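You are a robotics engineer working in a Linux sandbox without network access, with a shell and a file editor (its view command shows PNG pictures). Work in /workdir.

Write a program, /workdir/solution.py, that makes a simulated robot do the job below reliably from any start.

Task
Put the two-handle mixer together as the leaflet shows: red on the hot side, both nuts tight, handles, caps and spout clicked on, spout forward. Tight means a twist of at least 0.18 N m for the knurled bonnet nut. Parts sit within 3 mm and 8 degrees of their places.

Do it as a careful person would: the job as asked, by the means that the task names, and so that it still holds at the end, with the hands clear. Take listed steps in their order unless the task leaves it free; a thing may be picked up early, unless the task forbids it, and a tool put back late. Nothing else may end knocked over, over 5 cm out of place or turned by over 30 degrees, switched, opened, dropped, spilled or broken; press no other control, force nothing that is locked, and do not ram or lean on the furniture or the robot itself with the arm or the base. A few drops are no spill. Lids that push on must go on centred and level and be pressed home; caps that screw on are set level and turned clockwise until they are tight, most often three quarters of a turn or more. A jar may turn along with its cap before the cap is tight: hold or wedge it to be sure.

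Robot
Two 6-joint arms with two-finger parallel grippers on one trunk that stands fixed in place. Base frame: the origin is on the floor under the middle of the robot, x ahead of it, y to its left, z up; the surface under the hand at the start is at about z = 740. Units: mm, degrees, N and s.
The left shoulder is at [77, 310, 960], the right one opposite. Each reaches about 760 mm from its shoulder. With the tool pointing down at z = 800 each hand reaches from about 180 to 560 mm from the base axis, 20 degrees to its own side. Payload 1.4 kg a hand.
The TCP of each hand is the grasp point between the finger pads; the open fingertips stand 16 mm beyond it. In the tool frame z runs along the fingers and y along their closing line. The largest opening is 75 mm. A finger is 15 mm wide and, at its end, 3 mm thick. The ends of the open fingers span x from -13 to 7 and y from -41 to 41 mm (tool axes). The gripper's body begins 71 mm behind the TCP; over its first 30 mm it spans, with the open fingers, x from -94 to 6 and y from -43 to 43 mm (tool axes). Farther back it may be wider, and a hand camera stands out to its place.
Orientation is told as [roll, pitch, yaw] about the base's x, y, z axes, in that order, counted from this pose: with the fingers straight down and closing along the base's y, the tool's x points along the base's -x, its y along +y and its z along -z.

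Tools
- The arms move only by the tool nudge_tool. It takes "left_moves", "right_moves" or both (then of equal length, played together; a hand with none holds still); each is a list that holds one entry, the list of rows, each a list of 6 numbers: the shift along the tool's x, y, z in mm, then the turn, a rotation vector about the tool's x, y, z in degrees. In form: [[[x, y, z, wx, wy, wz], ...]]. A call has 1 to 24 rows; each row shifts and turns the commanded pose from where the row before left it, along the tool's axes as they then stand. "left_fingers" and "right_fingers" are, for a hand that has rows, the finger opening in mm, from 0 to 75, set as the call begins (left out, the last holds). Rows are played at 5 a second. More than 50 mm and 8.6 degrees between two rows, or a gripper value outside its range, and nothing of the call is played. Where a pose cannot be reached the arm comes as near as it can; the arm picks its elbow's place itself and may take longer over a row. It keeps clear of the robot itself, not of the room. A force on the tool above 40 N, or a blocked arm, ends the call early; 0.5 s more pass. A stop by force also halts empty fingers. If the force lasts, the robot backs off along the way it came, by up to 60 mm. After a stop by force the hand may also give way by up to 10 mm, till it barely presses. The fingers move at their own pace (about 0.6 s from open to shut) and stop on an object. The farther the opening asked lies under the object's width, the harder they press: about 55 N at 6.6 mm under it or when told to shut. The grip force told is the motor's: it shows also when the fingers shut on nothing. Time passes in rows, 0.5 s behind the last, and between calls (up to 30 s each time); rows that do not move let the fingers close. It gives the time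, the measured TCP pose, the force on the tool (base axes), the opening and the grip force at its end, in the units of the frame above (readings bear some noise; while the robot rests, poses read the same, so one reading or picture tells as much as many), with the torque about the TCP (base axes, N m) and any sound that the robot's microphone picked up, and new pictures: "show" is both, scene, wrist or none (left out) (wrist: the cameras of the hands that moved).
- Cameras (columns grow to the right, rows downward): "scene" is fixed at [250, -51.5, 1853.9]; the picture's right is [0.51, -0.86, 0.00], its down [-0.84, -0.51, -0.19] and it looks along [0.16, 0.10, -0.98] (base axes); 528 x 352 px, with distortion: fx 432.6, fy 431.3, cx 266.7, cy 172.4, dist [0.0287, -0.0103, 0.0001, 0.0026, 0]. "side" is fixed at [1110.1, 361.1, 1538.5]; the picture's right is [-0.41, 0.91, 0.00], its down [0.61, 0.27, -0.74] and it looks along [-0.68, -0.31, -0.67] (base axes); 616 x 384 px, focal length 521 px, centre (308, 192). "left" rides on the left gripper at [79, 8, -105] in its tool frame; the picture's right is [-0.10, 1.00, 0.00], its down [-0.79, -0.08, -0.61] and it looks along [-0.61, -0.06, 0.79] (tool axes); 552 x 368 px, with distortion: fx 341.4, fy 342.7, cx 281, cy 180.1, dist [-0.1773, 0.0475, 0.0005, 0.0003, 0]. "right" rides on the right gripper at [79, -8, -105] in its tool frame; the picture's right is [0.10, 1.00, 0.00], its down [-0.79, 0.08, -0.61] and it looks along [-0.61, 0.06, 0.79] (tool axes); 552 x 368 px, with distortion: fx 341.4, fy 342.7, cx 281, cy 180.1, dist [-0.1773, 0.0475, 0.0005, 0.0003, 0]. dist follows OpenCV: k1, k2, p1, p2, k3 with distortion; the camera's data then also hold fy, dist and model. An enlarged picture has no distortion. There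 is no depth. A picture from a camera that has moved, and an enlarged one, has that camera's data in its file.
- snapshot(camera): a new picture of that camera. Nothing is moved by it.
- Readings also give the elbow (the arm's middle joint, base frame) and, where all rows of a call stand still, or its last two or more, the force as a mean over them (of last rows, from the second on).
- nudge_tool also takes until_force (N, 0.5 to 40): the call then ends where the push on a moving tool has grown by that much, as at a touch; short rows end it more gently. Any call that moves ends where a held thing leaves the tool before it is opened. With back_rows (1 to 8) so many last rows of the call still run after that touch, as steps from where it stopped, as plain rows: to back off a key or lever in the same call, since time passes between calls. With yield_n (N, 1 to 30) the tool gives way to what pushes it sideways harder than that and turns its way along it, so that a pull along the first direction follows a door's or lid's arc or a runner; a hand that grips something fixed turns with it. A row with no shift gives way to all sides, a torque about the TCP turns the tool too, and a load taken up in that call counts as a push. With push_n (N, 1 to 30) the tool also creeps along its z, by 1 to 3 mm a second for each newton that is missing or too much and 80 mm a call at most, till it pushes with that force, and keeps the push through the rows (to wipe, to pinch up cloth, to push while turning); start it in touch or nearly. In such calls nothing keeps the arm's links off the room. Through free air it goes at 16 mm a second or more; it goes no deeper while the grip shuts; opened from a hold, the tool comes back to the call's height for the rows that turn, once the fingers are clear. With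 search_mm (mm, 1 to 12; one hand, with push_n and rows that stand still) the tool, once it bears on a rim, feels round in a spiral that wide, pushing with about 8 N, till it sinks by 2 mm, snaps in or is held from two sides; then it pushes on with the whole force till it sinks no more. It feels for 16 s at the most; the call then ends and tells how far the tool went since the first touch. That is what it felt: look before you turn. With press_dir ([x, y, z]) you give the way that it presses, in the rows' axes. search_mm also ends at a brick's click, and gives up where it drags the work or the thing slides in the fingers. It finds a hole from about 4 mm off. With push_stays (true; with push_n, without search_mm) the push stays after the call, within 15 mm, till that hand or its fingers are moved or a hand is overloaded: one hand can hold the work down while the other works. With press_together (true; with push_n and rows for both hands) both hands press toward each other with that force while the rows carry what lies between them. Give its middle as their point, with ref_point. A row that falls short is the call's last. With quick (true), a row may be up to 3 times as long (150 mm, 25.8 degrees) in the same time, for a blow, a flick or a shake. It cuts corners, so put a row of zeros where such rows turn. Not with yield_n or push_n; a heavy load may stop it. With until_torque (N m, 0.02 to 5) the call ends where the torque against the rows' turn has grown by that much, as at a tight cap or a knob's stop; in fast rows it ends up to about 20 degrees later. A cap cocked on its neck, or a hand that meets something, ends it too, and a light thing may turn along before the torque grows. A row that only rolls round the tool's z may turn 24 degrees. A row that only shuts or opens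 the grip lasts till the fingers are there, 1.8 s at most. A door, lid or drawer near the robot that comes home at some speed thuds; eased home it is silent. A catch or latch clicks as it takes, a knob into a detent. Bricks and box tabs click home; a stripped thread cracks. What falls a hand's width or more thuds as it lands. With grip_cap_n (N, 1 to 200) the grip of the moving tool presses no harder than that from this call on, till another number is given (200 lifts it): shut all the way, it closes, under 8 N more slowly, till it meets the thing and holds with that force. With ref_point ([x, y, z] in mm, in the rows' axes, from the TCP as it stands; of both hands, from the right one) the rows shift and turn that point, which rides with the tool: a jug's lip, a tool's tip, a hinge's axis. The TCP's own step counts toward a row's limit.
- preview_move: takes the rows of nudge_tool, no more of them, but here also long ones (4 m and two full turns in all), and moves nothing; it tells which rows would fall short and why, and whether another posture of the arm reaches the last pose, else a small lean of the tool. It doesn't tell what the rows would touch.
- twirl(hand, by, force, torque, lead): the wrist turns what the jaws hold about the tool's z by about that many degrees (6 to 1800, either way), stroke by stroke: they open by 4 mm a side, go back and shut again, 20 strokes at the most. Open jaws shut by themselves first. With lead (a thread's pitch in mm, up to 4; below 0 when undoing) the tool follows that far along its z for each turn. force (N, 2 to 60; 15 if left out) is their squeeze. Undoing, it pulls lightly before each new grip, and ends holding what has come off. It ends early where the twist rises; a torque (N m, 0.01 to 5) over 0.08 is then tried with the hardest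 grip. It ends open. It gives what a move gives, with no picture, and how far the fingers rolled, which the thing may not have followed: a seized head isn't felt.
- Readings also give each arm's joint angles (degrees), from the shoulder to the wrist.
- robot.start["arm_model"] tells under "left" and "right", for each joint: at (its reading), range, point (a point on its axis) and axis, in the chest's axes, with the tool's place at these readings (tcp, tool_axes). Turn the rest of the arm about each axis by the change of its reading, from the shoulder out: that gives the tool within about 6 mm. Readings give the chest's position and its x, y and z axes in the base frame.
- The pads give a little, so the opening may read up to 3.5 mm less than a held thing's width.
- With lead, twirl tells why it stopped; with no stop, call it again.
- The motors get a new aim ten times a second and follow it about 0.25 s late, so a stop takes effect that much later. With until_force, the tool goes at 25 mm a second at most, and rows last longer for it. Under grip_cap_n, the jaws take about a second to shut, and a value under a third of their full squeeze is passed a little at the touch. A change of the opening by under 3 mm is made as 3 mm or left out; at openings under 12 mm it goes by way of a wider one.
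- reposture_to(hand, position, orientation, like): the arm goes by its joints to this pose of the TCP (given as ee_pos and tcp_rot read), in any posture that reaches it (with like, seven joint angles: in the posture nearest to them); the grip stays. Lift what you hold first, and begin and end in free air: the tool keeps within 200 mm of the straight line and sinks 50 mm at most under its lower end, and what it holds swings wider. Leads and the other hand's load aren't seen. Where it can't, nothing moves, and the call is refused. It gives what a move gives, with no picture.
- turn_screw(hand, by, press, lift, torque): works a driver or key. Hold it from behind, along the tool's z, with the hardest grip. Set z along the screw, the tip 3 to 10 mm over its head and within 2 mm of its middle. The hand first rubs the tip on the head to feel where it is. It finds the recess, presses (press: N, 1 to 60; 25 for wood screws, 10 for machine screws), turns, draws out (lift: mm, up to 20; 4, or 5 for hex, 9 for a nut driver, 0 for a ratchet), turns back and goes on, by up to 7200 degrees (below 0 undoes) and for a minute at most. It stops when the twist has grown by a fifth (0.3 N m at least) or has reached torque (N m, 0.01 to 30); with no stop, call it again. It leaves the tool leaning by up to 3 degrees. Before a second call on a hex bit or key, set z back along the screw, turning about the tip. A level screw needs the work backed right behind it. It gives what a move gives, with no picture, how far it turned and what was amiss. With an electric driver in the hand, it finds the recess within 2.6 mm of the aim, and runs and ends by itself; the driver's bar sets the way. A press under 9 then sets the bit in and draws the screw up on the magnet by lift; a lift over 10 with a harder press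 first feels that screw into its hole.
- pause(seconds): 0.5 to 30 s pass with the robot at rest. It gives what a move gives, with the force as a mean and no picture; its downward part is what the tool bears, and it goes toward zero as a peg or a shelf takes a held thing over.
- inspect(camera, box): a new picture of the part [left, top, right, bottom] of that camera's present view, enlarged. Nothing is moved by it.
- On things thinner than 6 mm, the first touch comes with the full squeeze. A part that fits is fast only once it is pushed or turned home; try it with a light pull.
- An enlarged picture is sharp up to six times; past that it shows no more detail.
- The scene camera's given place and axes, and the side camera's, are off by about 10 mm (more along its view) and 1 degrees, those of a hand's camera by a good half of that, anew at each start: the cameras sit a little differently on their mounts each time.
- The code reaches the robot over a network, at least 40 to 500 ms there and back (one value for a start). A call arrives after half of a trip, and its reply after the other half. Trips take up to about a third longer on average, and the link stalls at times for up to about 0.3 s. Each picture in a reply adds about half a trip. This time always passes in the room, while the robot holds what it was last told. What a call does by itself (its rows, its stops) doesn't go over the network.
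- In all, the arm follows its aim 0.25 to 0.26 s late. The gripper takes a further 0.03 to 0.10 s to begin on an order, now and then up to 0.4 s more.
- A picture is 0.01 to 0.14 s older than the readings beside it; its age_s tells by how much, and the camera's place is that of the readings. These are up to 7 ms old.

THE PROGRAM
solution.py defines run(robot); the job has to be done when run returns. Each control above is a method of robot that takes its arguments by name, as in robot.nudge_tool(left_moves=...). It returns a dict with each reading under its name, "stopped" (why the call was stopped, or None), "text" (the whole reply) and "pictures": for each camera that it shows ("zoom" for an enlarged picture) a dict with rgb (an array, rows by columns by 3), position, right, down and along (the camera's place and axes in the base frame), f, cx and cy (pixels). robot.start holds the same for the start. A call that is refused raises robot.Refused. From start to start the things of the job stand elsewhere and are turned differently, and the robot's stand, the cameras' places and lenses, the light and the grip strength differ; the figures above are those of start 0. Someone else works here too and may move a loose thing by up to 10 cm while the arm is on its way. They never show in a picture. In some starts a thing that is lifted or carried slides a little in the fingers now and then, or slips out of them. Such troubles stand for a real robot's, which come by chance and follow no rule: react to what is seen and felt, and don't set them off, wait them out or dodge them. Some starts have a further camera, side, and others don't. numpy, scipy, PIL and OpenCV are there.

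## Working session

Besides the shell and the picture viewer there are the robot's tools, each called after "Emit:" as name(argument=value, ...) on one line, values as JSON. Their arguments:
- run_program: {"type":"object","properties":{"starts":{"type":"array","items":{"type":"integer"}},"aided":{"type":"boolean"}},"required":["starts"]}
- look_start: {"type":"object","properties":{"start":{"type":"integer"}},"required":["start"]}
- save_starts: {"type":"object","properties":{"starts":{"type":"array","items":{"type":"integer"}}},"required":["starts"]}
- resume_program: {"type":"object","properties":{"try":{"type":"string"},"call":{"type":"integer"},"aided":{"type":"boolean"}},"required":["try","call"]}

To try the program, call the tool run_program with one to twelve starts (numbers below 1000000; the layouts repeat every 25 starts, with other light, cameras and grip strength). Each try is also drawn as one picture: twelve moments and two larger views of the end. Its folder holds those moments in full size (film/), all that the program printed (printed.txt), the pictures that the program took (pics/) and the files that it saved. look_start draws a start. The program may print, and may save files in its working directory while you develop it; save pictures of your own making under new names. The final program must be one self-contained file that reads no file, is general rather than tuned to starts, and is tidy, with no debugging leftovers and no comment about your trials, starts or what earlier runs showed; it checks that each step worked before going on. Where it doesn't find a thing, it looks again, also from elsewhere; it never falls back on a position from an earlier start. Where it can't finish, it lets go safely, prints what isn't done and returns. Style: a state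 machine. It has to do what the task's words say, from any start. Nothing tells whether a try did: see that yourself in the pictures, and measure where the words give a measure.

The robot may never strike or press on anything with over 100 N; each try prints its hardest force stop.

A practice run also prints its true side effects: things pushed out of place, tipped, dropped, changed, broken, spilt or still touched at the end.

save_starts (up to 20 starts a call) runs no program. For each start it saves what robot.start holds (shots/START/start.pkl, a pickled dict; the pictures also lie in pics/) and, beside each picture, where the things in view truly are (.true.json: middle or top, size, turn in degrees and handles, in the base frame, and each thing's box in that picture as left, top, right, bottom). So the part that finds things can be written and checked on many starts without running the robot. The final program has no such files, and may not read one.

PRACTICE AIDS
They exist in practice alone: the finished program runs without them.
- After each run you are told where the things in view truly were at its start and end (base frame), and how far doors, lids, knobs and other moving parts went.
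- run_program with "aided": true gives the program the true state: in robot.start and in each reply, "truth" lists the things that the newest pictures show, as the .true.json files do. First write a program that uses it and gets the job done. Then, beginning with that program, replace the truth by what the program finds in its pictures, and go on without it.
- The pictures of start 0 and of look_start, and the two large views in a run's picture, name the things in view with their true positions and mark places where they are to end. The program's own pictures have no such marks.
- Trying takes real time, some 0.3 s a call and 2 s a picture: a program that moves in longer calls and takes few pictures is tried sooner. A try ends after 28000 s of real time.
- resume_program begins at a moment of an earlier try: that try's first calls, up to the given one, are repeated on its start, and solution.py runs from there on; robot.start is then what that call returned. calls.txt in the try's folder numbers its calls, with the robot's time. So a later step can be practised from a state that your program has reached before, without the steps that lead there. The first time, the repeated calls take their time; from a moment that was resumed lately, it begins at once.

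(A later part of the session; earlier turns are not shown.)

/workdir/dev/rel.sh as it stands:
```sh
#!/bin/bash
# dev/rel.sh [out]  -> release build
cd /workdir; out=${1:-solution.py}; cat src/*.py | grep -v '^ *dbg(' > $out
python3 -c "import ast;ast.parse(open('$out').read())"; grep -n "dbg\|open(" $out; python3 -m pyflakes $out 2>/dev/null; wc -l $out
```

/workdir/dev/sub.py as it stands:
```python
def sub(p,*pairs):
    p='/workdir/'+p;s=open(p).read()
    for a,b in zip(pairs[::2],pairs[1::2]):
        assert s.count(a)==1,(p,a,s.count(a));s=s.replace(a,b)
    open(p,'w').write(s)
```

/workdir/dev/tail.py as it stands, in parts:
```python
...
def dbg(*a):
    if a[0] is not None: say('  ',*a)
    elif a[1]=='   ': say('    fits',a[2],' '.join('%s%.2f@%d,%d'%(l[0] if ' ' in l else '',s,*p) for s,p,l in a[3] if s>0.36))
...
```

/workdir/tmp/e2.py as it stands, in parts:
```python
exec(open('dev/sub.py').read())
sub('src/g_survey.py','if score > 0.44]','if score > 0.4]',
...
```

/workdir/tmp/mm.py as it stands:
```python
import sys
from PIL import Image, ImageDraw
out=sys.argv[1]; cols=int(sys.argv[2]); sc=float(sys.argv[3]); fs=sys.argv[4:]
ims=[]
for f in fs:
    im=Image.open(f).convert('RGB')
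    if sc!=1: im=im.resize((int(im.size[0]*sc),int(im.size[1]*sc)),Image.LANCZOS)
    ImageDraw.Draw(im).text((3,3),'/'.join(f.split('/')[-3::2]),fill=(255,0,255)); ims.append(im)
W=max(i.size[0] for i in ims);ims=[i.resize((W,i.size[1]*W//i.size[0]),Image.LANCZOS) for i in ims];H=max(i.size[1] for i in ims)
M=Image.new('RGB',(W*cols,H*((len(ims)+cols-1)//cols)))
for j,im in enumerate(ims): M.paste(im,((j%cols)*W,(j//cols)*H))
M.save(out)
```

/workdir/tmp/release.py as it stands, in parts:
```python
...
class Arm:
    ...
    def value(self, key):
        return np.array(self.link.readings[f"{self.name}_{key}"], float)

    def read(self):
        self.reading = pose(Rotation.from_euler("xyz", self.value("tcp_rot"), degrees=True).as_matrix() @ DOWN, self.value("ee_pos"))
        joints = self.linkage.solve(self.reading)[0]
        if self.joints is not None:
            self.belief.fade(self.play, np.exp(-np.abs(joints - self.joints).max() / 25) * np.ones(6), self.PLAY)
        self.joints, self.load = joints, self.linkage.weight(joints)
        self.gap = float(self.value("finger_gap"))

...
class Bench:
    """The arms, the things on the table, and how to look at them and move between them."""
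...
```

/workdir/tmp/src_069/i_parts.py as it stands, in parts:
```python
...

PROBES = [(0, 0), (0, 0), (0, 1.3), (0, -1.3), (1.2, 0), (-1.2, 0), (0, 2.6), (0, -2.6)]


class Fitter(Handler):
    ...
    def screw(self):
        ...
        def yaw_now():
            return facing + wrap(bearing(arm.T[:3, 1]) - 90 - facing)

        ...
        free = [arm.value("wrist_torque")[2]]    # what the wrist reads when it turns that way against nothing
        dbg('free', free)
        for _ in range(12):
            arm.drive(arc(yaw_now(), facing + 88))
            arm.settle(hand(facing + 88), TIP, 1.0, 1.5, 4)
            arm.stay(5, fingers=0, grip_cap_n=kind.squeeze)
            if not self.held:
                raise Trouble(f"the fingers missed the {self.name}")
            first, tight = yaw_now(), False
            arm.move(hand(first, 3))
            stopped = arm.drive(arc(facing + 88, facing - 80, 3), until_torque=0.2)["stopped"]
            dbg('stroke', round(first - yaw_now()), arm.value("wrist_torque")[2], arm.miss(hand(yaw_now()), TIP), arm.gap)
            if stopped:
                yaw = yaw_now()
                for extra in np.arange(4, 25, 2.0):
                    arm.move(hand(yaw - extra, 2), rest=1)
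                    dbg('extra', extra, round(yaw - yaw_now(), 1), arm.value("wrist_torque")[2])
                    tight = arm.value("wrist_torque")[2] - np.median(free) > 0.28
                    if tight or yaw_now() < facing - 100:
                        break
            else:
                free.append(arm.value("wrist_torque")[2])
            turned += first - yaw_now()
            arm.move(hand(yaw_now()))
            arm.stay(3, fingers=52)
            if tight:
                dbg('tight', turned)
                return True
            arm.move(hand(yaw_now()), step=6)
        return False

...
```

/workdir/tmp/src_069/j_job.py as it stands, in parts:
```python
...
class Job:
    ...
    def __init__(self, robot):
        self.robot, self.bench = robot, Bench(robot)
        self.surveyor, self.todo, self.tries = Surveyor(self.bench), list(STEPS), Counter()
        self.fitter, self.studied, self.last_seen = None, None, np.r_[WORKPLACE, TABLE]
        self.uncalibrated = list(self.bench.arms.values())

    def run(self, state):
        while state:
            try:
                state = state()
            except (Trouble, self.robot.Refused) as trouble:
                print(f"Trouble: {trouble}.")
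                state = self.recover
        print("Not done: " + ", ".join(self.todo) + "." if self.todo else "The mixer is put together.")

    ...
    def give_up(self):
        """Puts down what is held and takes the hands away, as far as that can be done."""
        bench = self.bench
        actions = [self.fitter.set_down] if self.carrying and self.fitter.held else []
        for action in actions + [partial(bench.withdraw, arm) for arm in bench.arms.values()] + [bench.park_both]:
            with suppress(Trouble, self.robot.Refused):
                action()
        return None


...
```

```bash
cd /workdir; sed -n 99,175p runs/069_start418/log.txt | cut -c1-230; echo ...; sed -n 226,245p runs/069_start418/log.txt | cut -c1-230;  echo ...; sed -n 345,372p runs/069_start418/log.txt | cut -c1-230
```

```text
145   see body 0.46 sz:0.46 | sz:0.46 moved [-0. -0.  0.  0.  0. -0.]
145     fits nut 0.74@433,280 0.71@332,-133 0.40@278,325 0.38@440,-319
145     fits handle h0.68@548,206 c0.67@521,-283 c0.37@524,-205
145     fits cartridge c0.59@595,-257 h0.54@605,293
145     fits seat 0.80@442,-324 0.78@382,162 0.44@555,212 0.41@527,-288
145     fits cap h0.70@279,330 c0.63@420,-269 c0.50@438,-323 h0.45@611,298
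145     fits bell 0.72@520,-203 0.71@530,354 0.52@515,-276 0.42@539,203 0.40@328,-130
145    body [ 289.    50.8 -102.4] {'seat': [[442, -324], [382, 162]], 'nut': [[433, 280], [332, -133]], 'bell': [[520, -203], [530, 354]], 'hot cap': [[279, 330]], 'hot handle': [[548, 206]], 'cold handle': [[521, -283]], 'cold c
146   see body 0.50 l:0.50 | l:0.51 moved [-0.   0.1  0.   0.   0.  -0. ]
147    well (-76, 0) [59. 50. 42. 35.] 35.483593
147 == SEARCH ['hot seat'] t=179 real=261 cpu=28 mem=335
148   see body 0.51 l:0.51 | l:0.51 moved [-0.   0.1  0.   0.   0.  -0. ]
149    well (-76, 0) [58. 50. 42. 34.] 33.53141
149    guess [380 164] 1.00 0.66 [3, 95, 92, 95, 85, 83, 94]
149    guess [310 -10] 0.80 0.40 [95, 86, 92, 94, 92, 92, 1]
149    guess [308   8] 0.79 0.44 [95, 85, 92, 91, 1, 4, 89]
149    guess [294  56] 0.75 0.44 [7, 96, 92]
149    guess [206 -38] 0.74 0.54 [89, 90, 91, 90, 90, 90, 89, 0]
154   see hot seat 0.62 sz:0.65 lz:0.66 rz:0.55 moved [-0.1  0.4 -2.9  0.2  0.9 -0.1]
154   see hot seat 0.62 sz:0.65 lz:0.65 rz:0.55 moved [ 0.3  0.7 -3.1  3.1 -0.5 -0.2]
154   see hot seat 0.09 sz:0.08(0x) lz:0.27(13) rz:0.04(0x) moved [  2.8  -5.4   1.7 -20.6  -3.6  -0.2]
154   see hot seat 0.10 sz:0.29 lz:0.16(0x) rz:0.17(0x) moved [-0.1  0.3  0.4 -3.4 -0.2 -0. ]
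154   see hot seat 0.23 sz:0.45 lz:0.20(24x) rz:0.25 moved [-0.3  0.3 -0.3  2.6 18.7 -0. ]
154   see hot seat 0.19 sz:0.33 lz:0.23 rz:0.11(0x) moved [ 2.6  0.2 -0.2  5.4  0.5  0.1]
154   see hot seat 0.21 sz:0.41 lz:0.14(0x) rz:0.21 moved [  3.8   0.6  -0.4   7.3 -19.   -0.3]
154   see hot seat 0.23 sz:0.34 lz:0.19(0x) rz:0.35 moved [ 0.9  0.3 -2.4  2.2 16.7  0.6]
154    examine [(0, np.float64(0.62)), (3, np.float64(0.62)), (95, np.float64(0.09)), (92, np.float64(0.1)), (95, np.float64(0.23)), (85, np.float64(0.19)), (83, np.float64(0.21)), (94, np.float64(0.23))] [382. 162. 740.]
156 == FETCH ['hot seat'] t=209 real=303 cpu=35 mem=335
156       option -218 left -30 5 5.5 38.2 True -5.0
156       option -16 left -15 5 5.5 38.2 True 0.2
156       option 7 left 0 5 5.5 38.2 True 2.7
156       option 9 left 15 5 5.5 38.2 True 4.3
156       option 10 left 0 0 5.5 38.2 True 5.0
157   see hot seat 0.68 l:0.68 moved [-0.1 -0.2  0.2 -0.1  0.1 -0. ]
158    settle 0 [ 2.2 -0.8  2.5] [0. 0. 0. 0. 0. 0.]
159   see hot seat 0.66 l:0.66 moved [-0.  -0.1  0.1 -0.1  0.2  0. ]
161    settle 1 [0.1 0.3 0. ] [-0.   0.3  0.1 -0.1 -0.1  0. ]
162    settle 0 [ 0.7  0.5 -0.5] [-0.   0.3  0.1 -0.1 -0.1  0. ]
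163    shut 15.2 7.4
164    lift 5.0 [-0.4  0.1 -4.6] [ 2.  -0.8 -1.1]
165    lift 10.0 [-2.92  1.78 -6.41] [ 0.2 -0.2 -2. ]
166    lift 15.0 [-1.34  0.97 -6.96] [ 0.6  0.4 -1.3]
166 == OFFER ['hot seat'] t=228 real=325 cpu=37 mem=336
169   see body 0.52 l:0.55 r:0.49 | l:0.55 r:0.49 | r:0.49 l:0.55 moved [-0.1  0.   0.   0.   0.   0. ]
171   see body 0.46 lz:0.47 rz:0.46 moved [ 0. -0.  0.  0.  0. -0.]
171   see hot seat 0.17 lz:0.35 rz:0.00(0x) | lz:0.39 rz:0.00(0x) | rz:0.00(0x) lz:0.39 moved [-0.   0.   0.2 -0.6  0.   0. ]
171 == INSERT ['hot seat'] t=237 real=345 cpu=40 mem=336
175   see body 0.46 lz:0.46 rz:0.45 moved [ 0. -0.  0.  0.  0.  0.]
175   see hot seat 0.16 lz:0.32 rz:0.00(0x) | lz:0.38 rz:0.00(0x) | rz:0.00(0x) lz:0.38 moved [-0.  -0.6  0.8  1.4  0.   0. ]
179    settle 3 [-0.1 -0.3 -0.4] [ 0.   0.   0.   0.  -0.2  0. ]
180    lower 86.6 [ 0.5  0.2 87.6] [-1.4  0.8 -0.5]
181    lower 83.6 [ 0.1  1.6 85.8] [-0.9  0.4  1.1]
182    lower 80.6 [-0.9  1.1 84.3] [ 0.2 -0.3  4.7]
183    lower 77.6 [-0.3  1.1 84.3] [-2.5  1.4  3.2]
184    lower 74.6 [-0.3  1.2 84.1] [ 0.  -0.3  5.6]
188   see body 0.48 lz:0.49 rz:0.47 moved [0. 0. 0. 0. 0. 0.]
188   see hot seat 0.15 lz:0.30 rz:0.00(0x) | lz:0.37 rz:0.00(0x) | rz:0.00(0x) lz:0.37 moved [-0.  -0.2  0.3 -0.6  0.  -0. ]
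190    settle 1 [ 0.3  0.2 -1.1] [ 0.   0.   0.   0.1 -0.3  0. ]
191    lower 86.0 [-0.1 -0.7 86. ] [ 1.9 -1.4 -0.3]
192    lower 83.0 [-0.  -0.6 85. ] [ 0.7 -1.2  2.9]
193    lower 80.0 [-0.4 -0.4 85. ] [ 0.7 -0.9  3.1]
194    lower 77.0 [-0.1 -0.4 84.8] [0.2 0.3 5.8]
195    lower 74.0 [ 0.1 -0.4 84.6] [ 2.7 -0.9  6.8]
199   see body 0.48 lz:0.48 rz:0.47 moved [ 0. -0.  0.  0.  0.  0.]
199   see hot seat 0.17 lz:0.33 rz:0.00(0x) | lz:0.39 rz:0.00(0x) | rz:0.00(0x) lz:0.39 moved [-0.  -0.1  0.1 -0.4 -0.  -0. ]
201    settle 1 [-0.1  0.3 -0.4] [ 0.1 -0.3 -0.1 -0.  -0.2  0.1]
202    lower 87.2 [-0.4  2.9 89.8] [ 0.8 -0.4 -0.4]
203    lower 84.2 [-1.   2.5 87. ] [ 0.5 -1.1  0.5]
204    lower 81.2 [-0.4  1.9 85.1] [-5.6  4.2  1.3]
205    lower 78.2 [-0.5  2.2 85. ] [-2.   0.6  2.6]
206    lower 75.2 [ 0.   2.2 84.9] [0.1 0.3 4.4]
210   see body 0.47 lz:0.47 rz:0.47 moved [0. 0. 0. 0. 0. 0.]
210   see hot seat 0.16 lz:0.33 rz:0.00(0x) | lz:0.39 rz:0.00(0x) | rz:0.00(0x) lz:0.39 moved [-0.  -0.1  0.1 -0.2  0.   0. ]
212    settle 1 [ 0.2  0.2 -1.3] [ 0.1 -0.3 -0.1 -0.  -0.4  0.1]
213    lower 86.7 [ 0.2  0.3 88.3] [ 0.7 -1.6  0.8]
214    lower 83.7 [-0.2 -0.4 86.5] [ 0.2 -0.6 -0.6]
215    lower 80.7 [ 0.5  0.9 85.2] [ 2.4 -1.   1.5]
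...
296 == OFFER ['hot seat'] t=356 real=536 cpu=50 mem=346
299   see body 0.52 l:0.55 r:0.50 | l:0.55 r:0.50 | r:0.50 l:0.55 moved [0. 0. 0. 0. 0. 0.]
301   see body 0.46 lz:0.47 rz:0.46 moved [-0. -0.  0.  0.  0. -0.]
301   see hot seat 0.17 lz:0.33 rz:0.00(0x) | lz:0.39 rz:0.00(0x) | rz:0.00(0x) lz:0.39 moved [ 0.  -0.   0.  -0.1 -0.  -0. ]
301 == INSERT ['hot seat'] t=374 real=563 cpu=52 mem=346
305   see body 0.47 lz:0.48 rz:0.46 moved [-0. -0.  0.  0.  0. -0.]
305   see hot seat 0.18 lz:0.35 rz:0.00(0x) | lz:0.39 rz:0.00(0x) | rz:0.00(0x) lz:0.39 moved [-0.  -0.   0.  -0.1 -0.  -0. ]
310    settle 4 [0.1 0.  0.1] [ 0.3  0.1  0.2 -0.3 -0.3  0.3]
311    lower 87.1 [-0.2 -0.  87.3] [0.6 0.5 1. ]
312    lower 84.1 [-0.2  0.4 85.3] [0.8 0.6 1.8]
313    lower 81.1 [-0.4  0.4 85.2] [1.  0.2 3.5]
314    lower 78.1 [ 0.3  0.7 85. ] [ 2.2 -0.8  6.1]
315    lower 75.1 [ 0.1  0.7 84.8] [ 2.2 -0.8  8. ]
319   see body 0.46 lz:0.44 rz:0.48 moved [ 0. -0.  0.  0.  0.  0.]
319   see hot seat 0.16 lz:0.31 rz:0.00(0x) | lz:0.37 rz:0.00(0x) | rz:0.00(0x) lz:0.37 moved [-0. -0.  0. -0.  0.  0.]
326    settle 6 [0.2 0.2 1. ] [ 0.3 -0.  -0.3  0.4  0.2  0.4]
327    lower 88.8 [ 0.1  1.1 91.2] [-4.2  2.5  0.7]
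328    lower 85.8 [ 0.5  1.1 89.3] [ 5.4 -3.6 -0.8]
329    lower 82.8 [-0.7  0.6 86. ] [-0.2  0.5  0.8]
330    lower 79.8 [-0.3  0.8 85.6] [ 1.8 -1.3  1.9]
...
465 == FETCH ['hot seat'] t=563 real=842 cpu=70 mem=347
465       option 16 left 30 5 5.5 38.2 True 30.0
466   see hot seat 0.77 l:0.77 moved [-0.1  0.1  0.2  0.2  0.  -0. ]
467    settle 0 [1.2 1.5 2. ] [0. 0. 0. 0. 0. 0.]
468   see hot seat 0.77 l:0.77 moved [-0.   0.   0.1  0.1  0.1  0. ]
470    settle 1 [-0.6  0.8 -0.8] [ 0.3 -0.2  0.4  0.   0.   0.1]
471    settle 0 [-0.8  0.8  0. ] [ 0.3 -0.2  0.4  0.   0.   0.1]
472    shut 15.2 6.9
473    lift 5.0 [-2.32 -0.56 -2.36] [ 0.9  0.5 -1.7]
474    lift 10.0 [-2.74 -0.64 -3.75] [-0.6 -1.9 -1.4]
475    lift 15.0 [-0.38  0.49 -2.15] [ 1.8  0.4 -2.1]
475 == OFFER ['hot seat'] t=579 real=860 cpu=71 mem=347
478   see body 0.51 l:0.53 r:0.49 | l:0.53 r:0.49 | r:0.49 l:0.53 moved [ 0.  0.  0.  0.  0. -0.]
480   see body 0.45 lz:0.46 rz:0.45 moved [-0.  0.  0.  0.  0.  0.]
480   see hot seat 0.57 lz:0.40 rz:0.74 | lz:0.40 rz:0.76 | rz:0.75 lz:0.38 moved [-0.1  0.5  1.  -1.5  0.1 -0. ]
480 == INSERT ['hot seat'] t=589 real=880 cpu=73 mem=347
484   see body 0.47 lz:0.48 rz:0.47 moved [-0.  0.  0.  0.  0. -0.]
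484   see hot seat 0.47 lz:0.30 rz:0.55 | lz:0.36 rz:0.57 | rz:0.54 lz:0.30 moved [-0.   0.1 -0.2 -0.8  0.4 -0. ]
489    settle 4 [ 0.1 -0.4  0.4] [ 0.2 -0.3 -0.1 -0.1 -0.4  0. ]
490    lower 87.4 [ 1.3  0.8 89.6] [1.6 1.  1.3]
491    lower 84.4 [ 0.5  1.9 87.9] [-0.7 -0.4  0.8]
492    lower 81.4 [ 0.2  0.9 83.8] [-0.5 -0.4  0.3]
493    lower 78.4 [-0.4  1.2 82.5] [ 0.2 -0.2  2.9]
494    lower 75.4 [ 0.1  0.9 82.2] [ 0.9 -0.5  3. ]
495    lower 72.4 [-0.1  0.9 82.2] [ 1.5 -1.3  5.2]
495 == FASTEN ['hot seat'] t=607 real=903 cpu=74 mem=347
495 == CHECK ['hot seat'] t=607 real=903 cpu=74 mem=347
498   see body 0.55 l:0.55 | l:0.55 moved [0. 0. 0. 0. 0. 0.]
```

```bash
cd /workdir; sed -n 150,215p runs/069_start421/log.txt | cut -c1-250; echo; echo ------; sed -n 735,775p runs/069_start427/log.txt | cut -c1-230
```

```text
222     fits cap c0.83@374,-332 h0.72@420,328 h0.47@601,189 c0.44@438,-418 c0.43@600,-361
222     fits seat 0.81@440,-423 0.79@390,213 0.41@503,141
222     fits cartridge c0.61@595,-358 h0.54@596,187
222     fits handle c0.74@520,-383 h0.67@494,138
222     fits nut 0.75@435,-340 0.65@374,74
222    body [269.4  -8.8 -89.5] {'cold cap': [[374, -332]], 'seat': [[440, -423], [390, 213]], 'nut': [[435, -340], [374, 74]], 'cold handle': [[520, -383]], 'bell': [[522, 248], [520, -303]], 'hot cap': [[420, 328]], 'hot handle': [[494, 138]], 'col
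223   see body 0.50 l:0.50 | l:0.50 moved [-0.  0.  0.  0.  0. -0.]
224    well (-76, 0) [62. 51. 42. 33.] 32.9121
224 == FETCH ['hot seat'] t=340 real=444 cpu=43 mem=278
225   see hot seat 0.59 sz:0.59 moved [ 0.2 -0.6  0.  -0.1  0.1  0. ]
225       option -32 left -15 5 5.5 38.2 True -0.4
225       option 6 left 0 5 5.5 38.2 True 2.4
225       option 7 left 0 10 5.5 38.2 True 3.3
225       option 7 left 0 15 5.5 38.2 True 4.0
225       option 7 left 0 20 5.5 38.2 True 4.6
226   see hot seat 0.69 l:0.69 moved [-0.2 -0.  -0.   0.   0.  -0. ]
227    settle 0 [ 2.  -0.2  2.8] [0. 0. 0. 0. 0. 0.]
228   see hot seat 0.70 l:0.70 moved [ 0.   0.1 -0.  -0.   0.   0. ]
229    settle 0 [-0.8  0.2  1.5] [0. 0. 0. 0. 0. 0.]
230    settle 0 [ 0.  -0.6  1.3] [0. 0. 0. 0. 0. 0.]
   [231] nudge_tool: stopped in row 1 (left hand): the force on the tool passed its limit at 40 N (the readings are from after the stop); the commanded pose is now the measured one
231    shut 4.1 0.0
Trouble: the fingers did not close cleanly on the hot seat.
231 == RECOVER ['hot seat'] t=356 real=460 cpu=45 mem=278
233 == SURVEY ['hot seat'] t=360 real=464 cpu=45 mem=278
252   see body 0.50 sz:0.50 | sz:0.50 moved [ 0. -0.  0.  0.  0. -0.]
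252     fits bell 0.73@522,248 0.71@520,-303 0.40@425,-330 0.40@510,-374 0.37@484,137
252     fits cap c0.83@374,-332 h0.72@420,328 h0.47@601,189 c0.46@435,-420 c0.42@600,-361
252     fits seat 0.81@440,-423 0.79@391,212 0.42@502,141
252     fits cartridge c0.61@595,-358 h0.54@596,187
252     fits handle c0.74@520,-383 h0.66@494,138
252     fits nut 0.75@435,-340 0.64@374,74
252    body [269.4  -8.8 -89.5] {'cold cap': [[374, -332]], 'seat': [[440, -423], [391, 212]], 'nut': [[435, -340], [374, 74]], 'cold handle': [[520, -383]], 'bell': [[522, 248], [520, -303]], 'hot cap': [[420, 328]], 'hot handle': [[494, 138]], 'col
252 == SEARCH ['hot seat'] t=364 real=490 cpu=50 mem=278
253   see body 0.50 l:0.50 | l:0.51 moved [-0.  0.  0.  0.  0. -0.]
254    well (-76, 0) [58. 49. 39. 30.] 30.263786
254    guess [384 212] 0.63 0.66 [2, 104, 103, 89, 84, 98, 92]
254    guess [284 558] 0.45 0.44 [109, 99, 90, 94, 98, 5, 88]
254    guess [396 178] 0.22 0.59 [106, 83, 1]
254    guess [400 278] 0.22 0.59 [105, 75, 96, 90, 92, 88, 92, 3, 5]
254    guess [418 292] 0.22 0.42 [105, 91, 5]
259   see hot seat 0.53 sz:0.63 lz:0.49 rz:0.46 moved [ 0.4 -0.1 -0.9 -2.3  0.5 -0. ]
259   see hot seat 0.54 sz:0.63 lz:0.53 rz:0.46 moved [ 0.2  0.2 -1.4  0.3 -0.7 -0.1]
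259   see hot seat 0.12 sz:0.37 lz:0.10(0x) rz:0.11(0x) moved [-0.1  0.2 -0.4 -4.1  2.3 -0. ]
259   see hot seat 0.16 sz:0.28 lz:0.21 rz:0.17(0x) moved [4.8 0.4 0.1 2.3 2.5 0.1]
259   see hot seat 0.16 sz:0.23 lz:0.25 rz:0.15(0x) moved [ 3.4 -0.4 -0.  -0.8 -0.  -0. ]
259   see hot seat 0.13 sz:0.39 lz:0.10(0x) rz:0.20(0x) moved [  1.4  -0.2   0.   -2.5 -15.6  -0. ]
259   see hot seat 0.15 sz:0.24 lz:0.16(0x) rz:0.21 moved [  4.2  -1.6   0.1 -12.6   3.7  -0.2]
259   see hot seat 0.19 sz:0.36 lz:0.14(0x) rz:0.22 moved [-0.7 -0.8  0.5 -9.2 19.  -0.1]
259    examine [(0, np.float64(0.53)), (2, np.float64(0.54)), (104, np.float64(0.12)), (103, np.float64(0.16)), (89, np.float64(0.16)), (84, np.float64(0.13)), (98, np.float64(0.15)), (92, np.float64(0.19))] [391. 212. 741.]
261 == FETCH ['hot seat'] t=415 real=530 cpu=56 mem=279
261       option -72 left -30 5 5.5 38.2 True -1.3
261       option -40 left 30 5 5.5 38.2 True -0.5
261       option -35 left 30 10 5.5 38.2 True -0.4
261       option -28 left -90 5 5.5 38.2 True -0.2
261       option -19 left 0 5 5.5 38.2 True 0.3
261       option -13 left 0 10 5.5 38.2 True 1.1
261       option -7 left 0 15 5.5 38.2 True 1.8
261       option -2 left 0 20 5.5 38.2 True 2.4
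262   see hot seat 0.68 l:0.68 moved [ 0.1  0.  -0.4 -0.  -0.2 -0. ]
263    settle 0 [-0.2 -0.5  1.3] [0. 0. 0. 0. 0. 0.]
264   see hot seat 0.67 l:0.67 moved [ 0.   0.  -0.1  0.  -0.1 -0. ]
266    settle 1 [ 1.1 -0.9  0.7] [ 0.   0.   0.  -0.3  0.4  0. ]
267    settle 0 [ 0.1 -1.   1.2] [ 0.   0.   0.  -0.3  0.4  0. ]
268    shut 15.2 8.0
269    lift 5.0 [ 0.26  0.44 -3.31] [-0.3 -1.2 -2.8]

------
1024 == OFFER ['cold cap'] t=1367 real=2194 cpu=132 mem=287
1027   see body 0.46 r:0.42 l:0.51 | r:0.42 l:0.51 | l:0.51 r:0.43 moved [-0. -0.  0.  0.  0. -0.]
1029   see body 0.18 rz:0.36 lz:0.00(0x) moved [-0. -0.  0.  0.  0.  0.]
1029   see cold handle 0.58 rz:0.56 lz:0.61 moved [ 0.  -0.   0.1  0.  -0.2  0. ]
1029   see cold cap 0.63 rz:0.49 lz:0.65 | rz:0.60 lz:0.66 | lz:0.65 rz:0.59 moved [-0.1  1.1 -0.8 -9.1  0.2  0.1]
1029 == INSERT ['cold cap'] t=1376 real=2216 cpu=135 mem=287
1034   see body 0.21 rz:0.42 lz:0.00(0x) moved [0. 0. 0. 0. 0. 0.]
1034   see cold handle 0.57 rz:0.57 lz:0.58 moved [ 0.   0.  -0.1 -0.  -0.   0. ]
1034   see cold cap 0.54 rz:0.50 lz:0.58 | rz:0.51 lz:0.59 | lz:0.59 rz:0.50 moved [ 0.  -0.1  0.  -0.1 -0.   0. ]
1039    settle 4 [-0.1 -0.1 -1.4] [-0.1 -0.1 -0.4  0.1  0.1  0.2]
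1040    lower 138.6 [ -0.1   2.1 141.6] [-0.3  0.9  1.8]
1041    lower 135.6 [ -0.6   1.1 138.6] [1.8 0.1 2.1]
1042    lower 132.6 [  0.2   1.1 136.6] [-3.2 -2.4  1.6]
1043    lower 129.6 [  0.    0.9 136.3] [0.2 0.2 4.4]
1044    lower 126.6 [ -0.1   1.  132.9] [1.3 0.2 4.6]
1045    lower 123.6 [ -0.1   1.1 132.7] [0.4 0.5 7.1]
1045 == FASTEN ['cold cap'] t=1397 real=2252 cpu=136 mem=287
1046    press 8 [-0.94 -1.05 -0.49] [-1.2 -1.   9.3]
1047    press 11 [-0.61 -1.78 -0.91] [-0.1  0.7 11.3]
1048    press 14 [-0.92 -2.43 -1.36] [ 0.5  0.3 15.7]
1049    press 17 [-1.29 -3.46 -1.69] [ 0.5 -0.4 19. ]
1050    press 20 [-2.75 -4.97 -5.45] [-0.4  0.3 20. ]
1051    press 23 [-3.36 -6.65 -7.05] [-1.3  0.7 23.9]
1052    press 26 [-3.58 -6.97 -7.3 ] [-0.8  0.7 27.3]
1053    press 29 [-3.73 -7.39 -7.37] [ 0.3  0.7 29.3]
1054    press 32 [-3.73 -7.92 -7.69] [-1.3  0.8 33.1]
   [1055] nudge_tool: stopped in row 4 (right hand): the force on the tool passed its limit at 40 N (the readings are from after the stop); the commanded pose is now the measured one
1055    press 35 [-0.08 -0.44  0.15] [-1.3 -1.6  5.2]
1062    settle 3 [0.4 0.2 1. ] [-0.1 -1.4 -0.8 -0.4 -1.   0.1]
1065    press 8 [ 0.34 -1.84 -4.35] [ 0.7  0.4 11. ]
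1066    press 11 [ 0.46 -2.05 -4.65] [-1.   0.5 14.2]
1067    press 14 [ 0.32 -2.26 -5.03] [ 1.   2.1 18.5]
1068    press 17 [ 0.43 -2.38 -5.42] [ 1.8  1.7 20.7]
   [1069] nudge_tool: heard: snap
1069    press 20 [ 0.11 -1.57 -6.22] [-0.7  1.2 23.7]
1070 == CHECK ['cold cap'] t=1436 real=2357 cpu=137 mem=287
1071   see body 0.46 r:0.46 | r:0.46 moved [0. 0. 0. 0. 0. 0.]
1073   see body 0.20 rz:0.40 lz:0.00(0x) moved [-0.  0.  0.  0.  0. -0.]
1073   see cold cap 0.66 rz:0.61 lz:0.70 moved [ 0.1  0.1 -0.9 -0.1  0.   0. ]
1073    INSPECT cold cap 0.6562216977981878 [-0.03  0.53 -1.67 -0.16  0.07 50.1 ]
1073 == ADVANCE ['cold cap'] t=1439 real=2365 cpu=138 mem=287
```

```bash
cd /workdir; ls runs/069_start418/v017* runs/069_start418/v0484* runs/069_start421/v022*; python3 tmp/mm.py tmp/a.png 3 1 runs/069_start418/v0175_l_hot_seat.jpg runs/069_start418/v0175_r_hot_seat.jpg runs/069_start418/v0175_r_body.jpg runs/069_start418/v0484_l_hot_seat.jpg runs/069_start418/v0484_r_hot_seat.jpg runs/069_start421/v0228_l_hot_seat.jpg
```

```text
runs/069_start418/v0171_l_body.jpg
runs/069_start418/v0171_l_hot_seat.jpg
runs/069_start418/v0171_r_body.jpg
runs/069_start418/v0171_r_hot_seat.jpg
runs/069_start418/v0175_l_body.jpg
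runs/069_start418/v0175_l_hot_seat.jpg
runs/069_start418/v0175_r_body.jpg
runs/069_start418/v0175_r_hot_seat.jpg
runs/069_start418/v0484_l_body.jpg
runs/069_start418/v0484_l_hot_seat.jpg
runs/069_start418/v0484_r_body.jpg
runs/069_start418/v0484_r_hot_seat.jpg
runs/069_start421/v0222_s_body.jpg
runs/069_start421/v0223_l_body.jpg
runs/069_start421/v0225_s_hot_seat.jpg
runs/069_start421/v0226_l_hot_seat.jpg
runs/069_start421/v0228_l_hot_seat.jpg
```

View /workdir/tmp/a.png

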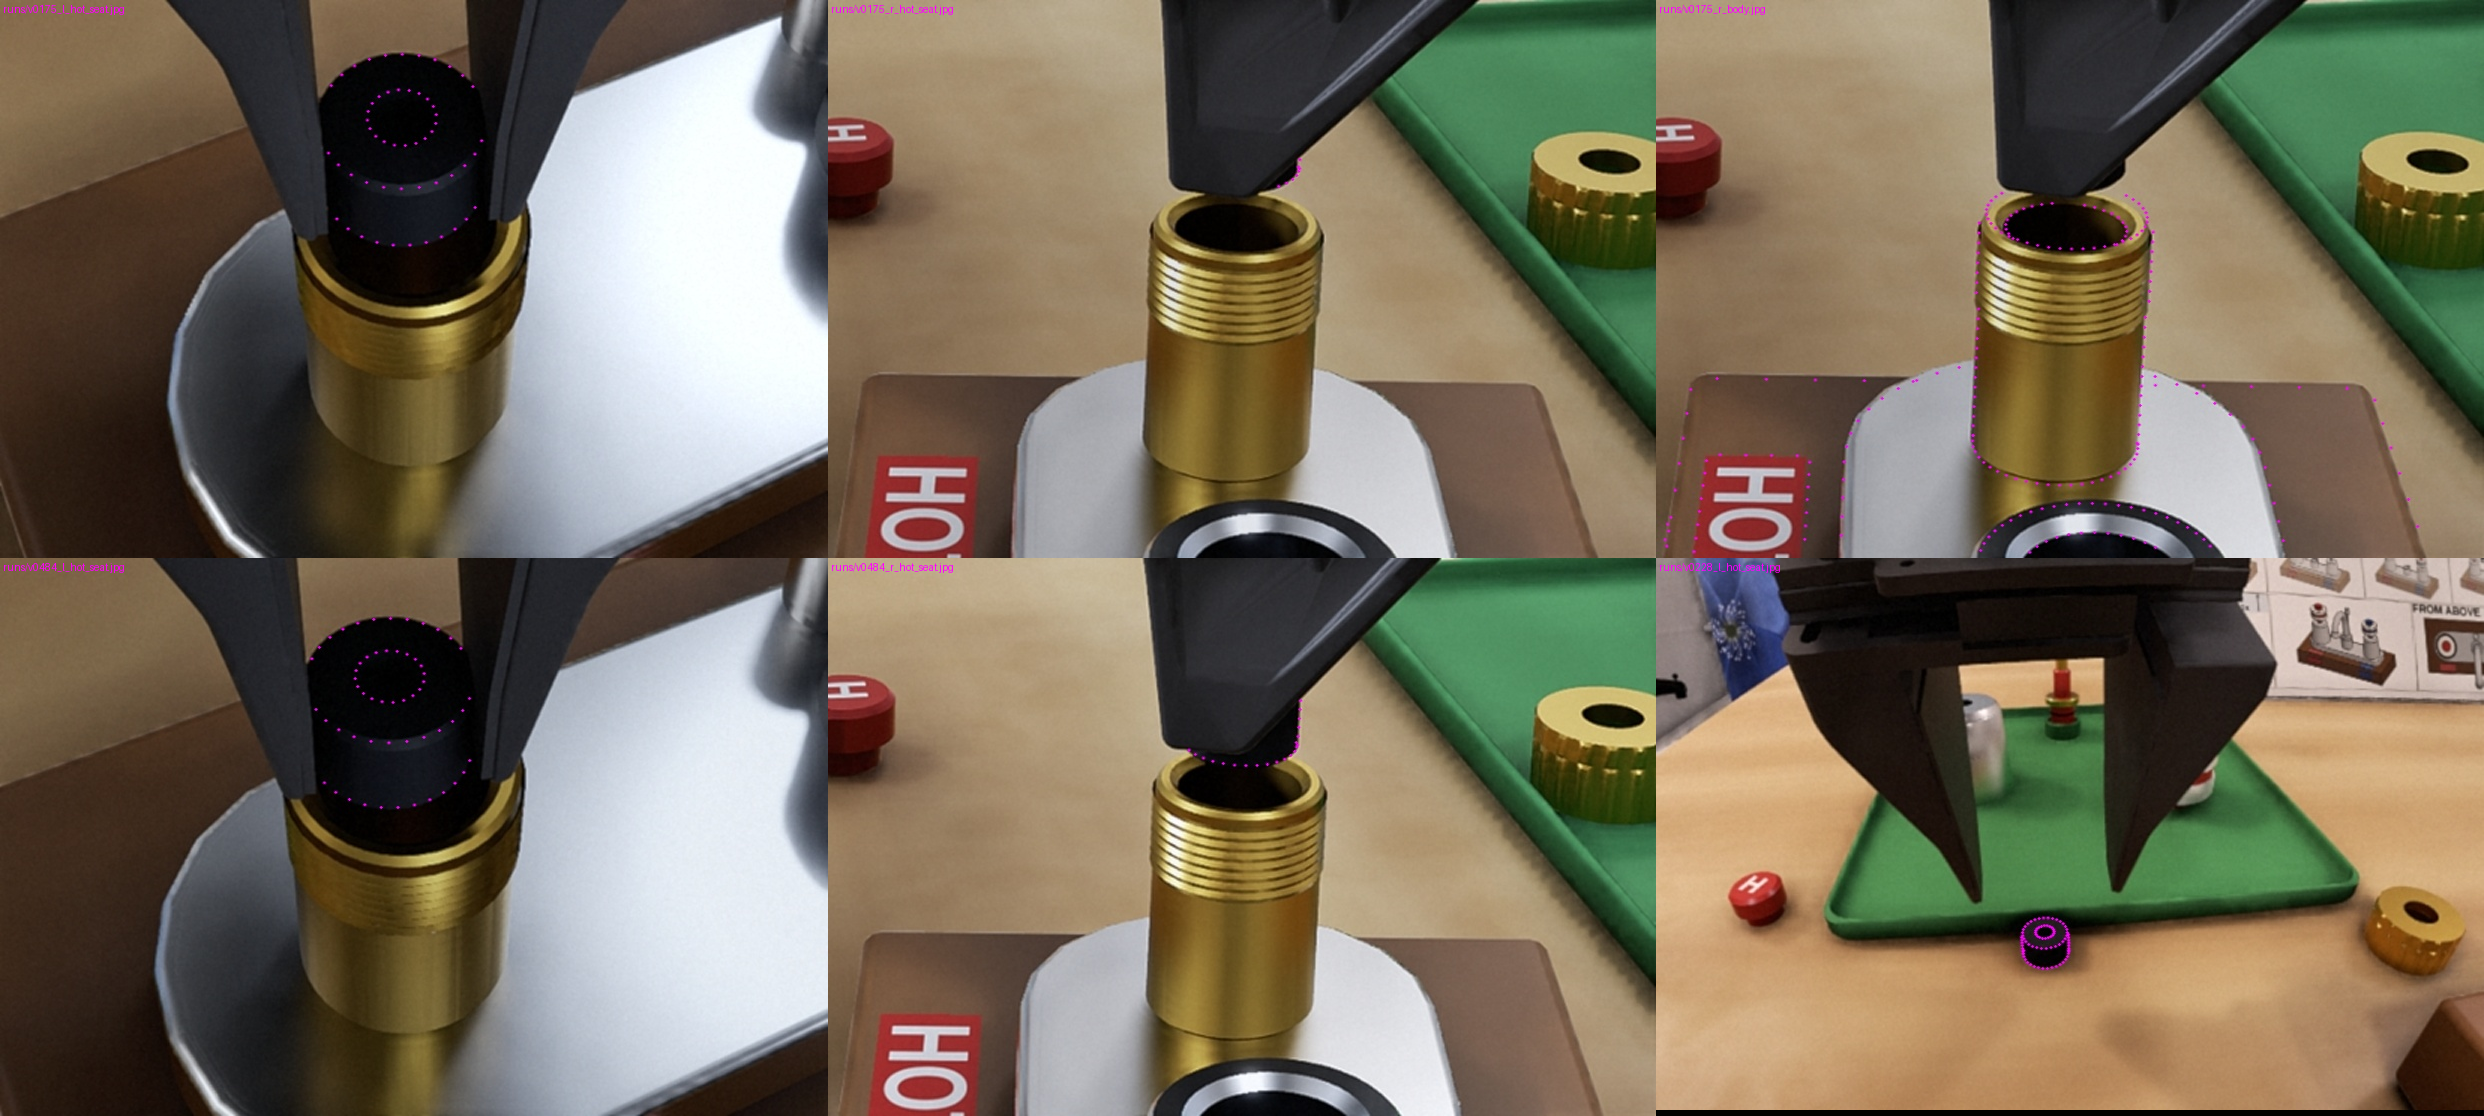

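```bash
cd /workdir; rm -rf runs/069_*/pics; python3 - <<'P'
exec(open('dev/sub.py').read())
sub('src/i_parts.py',
'''            first, tight = yaw_now(), False
''','''            first, torque = yaw_now(), 0.0
''',
'''                    tight = arm.value("wrist_torque")[2] - np.median(free) > 0.28
                    if tight or yaw_now() < facing - 100:
''','''                    torque = arm.value("wrist_torque")[2] - np.median(free)
                    if torque > TIGHT or yaw_now() < facing - 100:
''',
'''            if tight:
                dbg('tight', turned)
''','''            if torque > TIGHT:
                dbg('tight', turned)
                print(f"The {self.name} is tight at {torque:.2f} N m.")
''',
'''PROBES = [(0, 0), (0, 0), (0, 1.3), (0, -1.3), (1.2, 0), (-1.2, 0), (0, 2.6), (0, -2.6)]
''','''PROBES = [(0, 0), (0, 0), (0, 1.3), (0, -1.3), (1.2, 0), (-1.2, 0), (0, 2.6), (0, -2.6)]
TIGHT = 0.28    # the 0.18 that a nut needs, and a margin for the wrist's friction
''')
sub('src/j_job.py',
'''        self.robot, self.bench = robot, Bench(robot)
''','''        self.bench, self.troubles = Bench(robot), (Trouble, robot.Refused, np.linalg.LinAlgError)
''',
'''            except (Trouble, self.robot.Refused) as trouble:
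''','''            except self.troubles as trouble:
''',
'''            with suppress(Trouble, self.robot.Refused):
''','''            with suppress(*self.troubles):
''')
P
grep -n "self.robot\|job.robot" src/*.py dev/tail.py; dev/rel.sh tmp/release.py; grep -n "#" tmp/release.py | grep -v "# -----" | cut -c1-200; awk 'length>140' tmp/release.py | wc -l; cat tmp/m2.py | head -40
```

```text
src/e_arm.py:9:        self.robot, self.readings, self.arms, self.heard = robot, dict(robot.start), [], ""
src/e_arm.py:12:        reply = getattr(self.robot, tool)(**arguments)
2219 tmp/release.py
22:UPRIGHT = 30.0    # the tilt up to which a part counts as standing
188:        self.edges = np.zeros((0, 7))    # point, direction, trust
189:        self.sides = np.zeros((0, 8))    # point on the axis, axis, radius, slope
190:        self.solids = []                 # bounding planes, and the profile of a turned solid
191:        self.faces = []                  # the triangles of the other solids
487:    T: np.ndarray          # the thing in the camera's frame
488:    weight: np.ndarray     # how firmly the edges fix each small motion of it
489:    pull: np.ndarray       # which way they would still draw it
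753:    SAG = np.array([0, 0.05, 0.18, 0.45, 1.1, 0])         # degrees for each N m
884:FIXTURES = (Shape().hull(box((700, -450, TABLE), (900, 450, TABLE + 260)))     # the leaflet,
885:            .hull(box((-100, -430, TABLE), (160, 430, 855)))                   # the robot's beam
886:            .hull(box((-100, -350, TABLE), (100, 350, 1000))))                 # and what stands on it
898:    # looking
961:    # finding ways
1070:        least = 0.2 if thing.name == "rod" else 0.3    # the thin rod mirrors what lies round it
1093:# From above: the height of a part's top face, the radii of its edges, and the colours between two radii.
1204:        self.before = {}         # for each part, the last pictures in which it stood undisturbed
1205:        self.doubtful = set()    # the parts that have moved since, and may no longer stand upright
1307:                if kind_of(name) in LOOKS:    # it ought to have shown
1344:# The tilts at which each kind of part comes to rest.
1601:    tips: tuple         # how high up the part the fingertips hold it, the usual height first,
1602:    waist: float        # and how high when it has fallen over
1603:    width: float        # its width there
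1605:    lean: float         # the lean of the hand that suits it
1606:    lift: float         # the rise that frees it from its holder
1607:    entry: float        # its foot's height over the table where it meets its partner,
1608:    rest: float         # where the hand can lower it to,
1609:    home: float         # and where it is in place
1610:    partner: str = ""   # the part that it goes onto, if not the body
1624:LONG = ("cartridge", "spout", "rod")          # these go in with the hand at a slant, too
1625:LOW_LEANS = np.linspace(-37, 45, 11)          # the leans at which the fingertips can reach the table
1626:DETOUR = -65                                  # what a grasp is worth if the part must be set down and taken anew
1627:SLIDING = np.array([0.2, 4, 4, 8, 1.5, 3])    # how a part can slide between the pads
1637:    direct: bool    # whether the part can be put in as it is then held
1646:        self.tried, self.deeper = [], 0.0    # each time that the fingers shut over the part, they next go deeper
1684:        if tray:    # across the corner, both fingertips ride on the rim
1745:        # Shutting has centred the part and squared it to the pads.
1812:TIGHT = 0.28    # the 0.18 that a nut needs, and a margin for the wrist's friction
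1957:        arm.move(arm.T, step=6)    # the fingers may have slid: going back to T would pull the part off
1988:        free = [arm.value("wrist_torque")[2]]    # what the wrist reads when it turns that way against nothing
5
exec(open('dev/mock.py').read())
R,job=setup(int(sys.argv[1]));b=job.bench;rng=np.random.default_rng(int(sys.argv[1]))
for n in STEPS:
    if n not in b.things:
        c='green' if n.startswith('hot') else 'teal'
        if 'cartridge' in n: T=b.things[c].T@shift(*SOCKETS[c][n],TRAY_FLOOR)
        else: T=flat(300,420*(1 if c=='green' else -1),TABLE)
        print('added',n);b.note(n,SHAPES[kind_of(n)],T,[1,1,0,0,0,0],b.scene)
Bench.see=lambda s,*a,**k:0.6
Camera.close_up=lambda s,*a,**k:None
Camera.picture=lambda s,*a,**k:1
Surveyor.survey=lambda s,names:s.bench.park_both()
Surveyor.brightness=lambda s,w:100 if not job.fitter or not job.fitter.arm else 5
_g=Handler.grip
def g(s,gr):
    R.width=s.kind.width-1;print('  grip',s.name,gr.arm.name,round(gr.yaw),round(gr.lean),gr.tip,gr.gap,gr.direct,'tilt',round(tilt(s.part.T)),flush=True);_g(s,gr)
Handler.grip=g
_p=Fitter.press
def p(s): _p(s);return True
Fitter.press=p
_s=Fitter.screw
def sc(s): _s(s);return True
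Fitter.screw=sc
_sh=Hauler.shove
def sh(s,*a): R.width=30;_sh(s,*a)
Hauler.shove=sh
Job.search=lambda s:s.take_up if s.fitter.part.parent else s.fetch
def drop(name):
    kind=kind_of(name);side=-1 if name.startswith('cold') or name=='spout' else 1
    for _ in range(200):
        Rm=rot((0,0,rng.uniform(0,360)))@rot((0,rng.choice([t for t in RESTS[kind] if t]),0))@rot((0,0,180*rng.integers(2)))
        at=np.array([rng.uniform(260,520),side*rng.uniform(60,380)]);sk=SHAPES[kind].skin@Rm.T
        T=pose(Rm,(*(at-sk.mean(0)[:2]),job.surveyor.footing(at,0)[0]-sk[:,2].min()))
        if all(t.shape.distance(apply(inverse(t.T)@T,SHAPES[kind].skin)).min()>3 for n,t in b.things.items() if n!=name): break
    b.things[name].put(None,T,np.zeros(6));print('DROP',name,at.round(),'tilt',round(tilt(T)),'az',round(bearing(T[:3,2])))
_f=Job.fetch;done=set()
def fetch(s):
    if len(sys.argv)>2 and s.todo[0] not in done and kind_of(s.todo[0]) in sys.argv[2]: done.add(s.todo[0]);drop(s.todo[0])
    return _f(s)
Job.fetch=fetch
```

```bash
cd /workdir; awk 'length>140{print FILENAME": "FNR": "length}' tmp/release.py; sed -n 1,25p tmp/release.py; python3 - <<'P'
import ast,collections
src=open('/workdir/tmp/release.py').read();t=ast.parse(src)
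# unused definitions / attributes
names=collections.Counter()
for n in ast.walk(t):
    if isinstance(n,ast.Name) and isinstance(n.ctx,ast.Load): names[n.id]+=1
    if isinstance(n,ast.Attribute) and isinstance(n.ctx,ast.Load): names[n.attr]+=1
for n in ast.walk(t):
    if isinstance(n,(ast.FunctionDef,ast.ClassDef)) and not names[n.name] and not n.name.startswith('__'): print('unused def',n.name)
    if isinstance(n,ast.Attribute) and isinstance(n.ctx,ast.Store) and not names[n.attr]: print('unused attr',n.attr)
for f in ast.walk(t):
    if isinstance(f,ast.FunctionDef):
        st={n.id for n in ast.walk(f) if isinstance(n,ast.Name) and isinstance(n.ctx,ast.Store)}|{a.arg for a in f.args.args}
        ld={n.id for n in ast.walk(f) if isinstance(n,ast.Name) and isinstance(n.ctx,ast.Load)}
        u=st-ld-{'_','self'}
        if u: print('unused local in',f.name,u)
for n in t.body:
    if isinstance(n,ast.Assign):
        for x in ast.walk(n.targets[0]):
            if isinstance(x,ast.Name) and not names[x.id]: print('unused global',x.id)
P
```

```text
tmp/release.py: 1049: 141
tmp/release.py: 1257: 152
tmp/release.py: 1419: 144
tmp/release.py: 1728: 146
tmp/release.py: 1880: 141
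"""Puts the two-handle mixer together in the order of its leaflet.

The arms are soft and their readings are degrees off, so the work goes by sight: edge models of
the parts are fitted to the pictures, and one Kalman filter holds the arms' errors, the cameras'
mounts and the places of all things. The body is first drawn near and turned to face the robot,
where both hands can work on it from above. Units: mm, degrees, N, N m.
"""
import itertools
import math
from collections import Counter, defaultdict
from contextlib import suppress
from dataclasses import dataclass
from functools import cache, cached_property, partial

import cv2
import numpy as np
from scipy.spatial import ConvexHull
from scipy.spatial.transform import Rotation

TABLE = 740.0
SIDES = {"left": 1, "right": -1}
UPRIGHT = 30.0    # the tilt up to which a part counts as standing


# ---------------------------------------------------------------- geometry
unused local in draw_near {'turn'}
unused local in placing {'grip', 'arm'}
```

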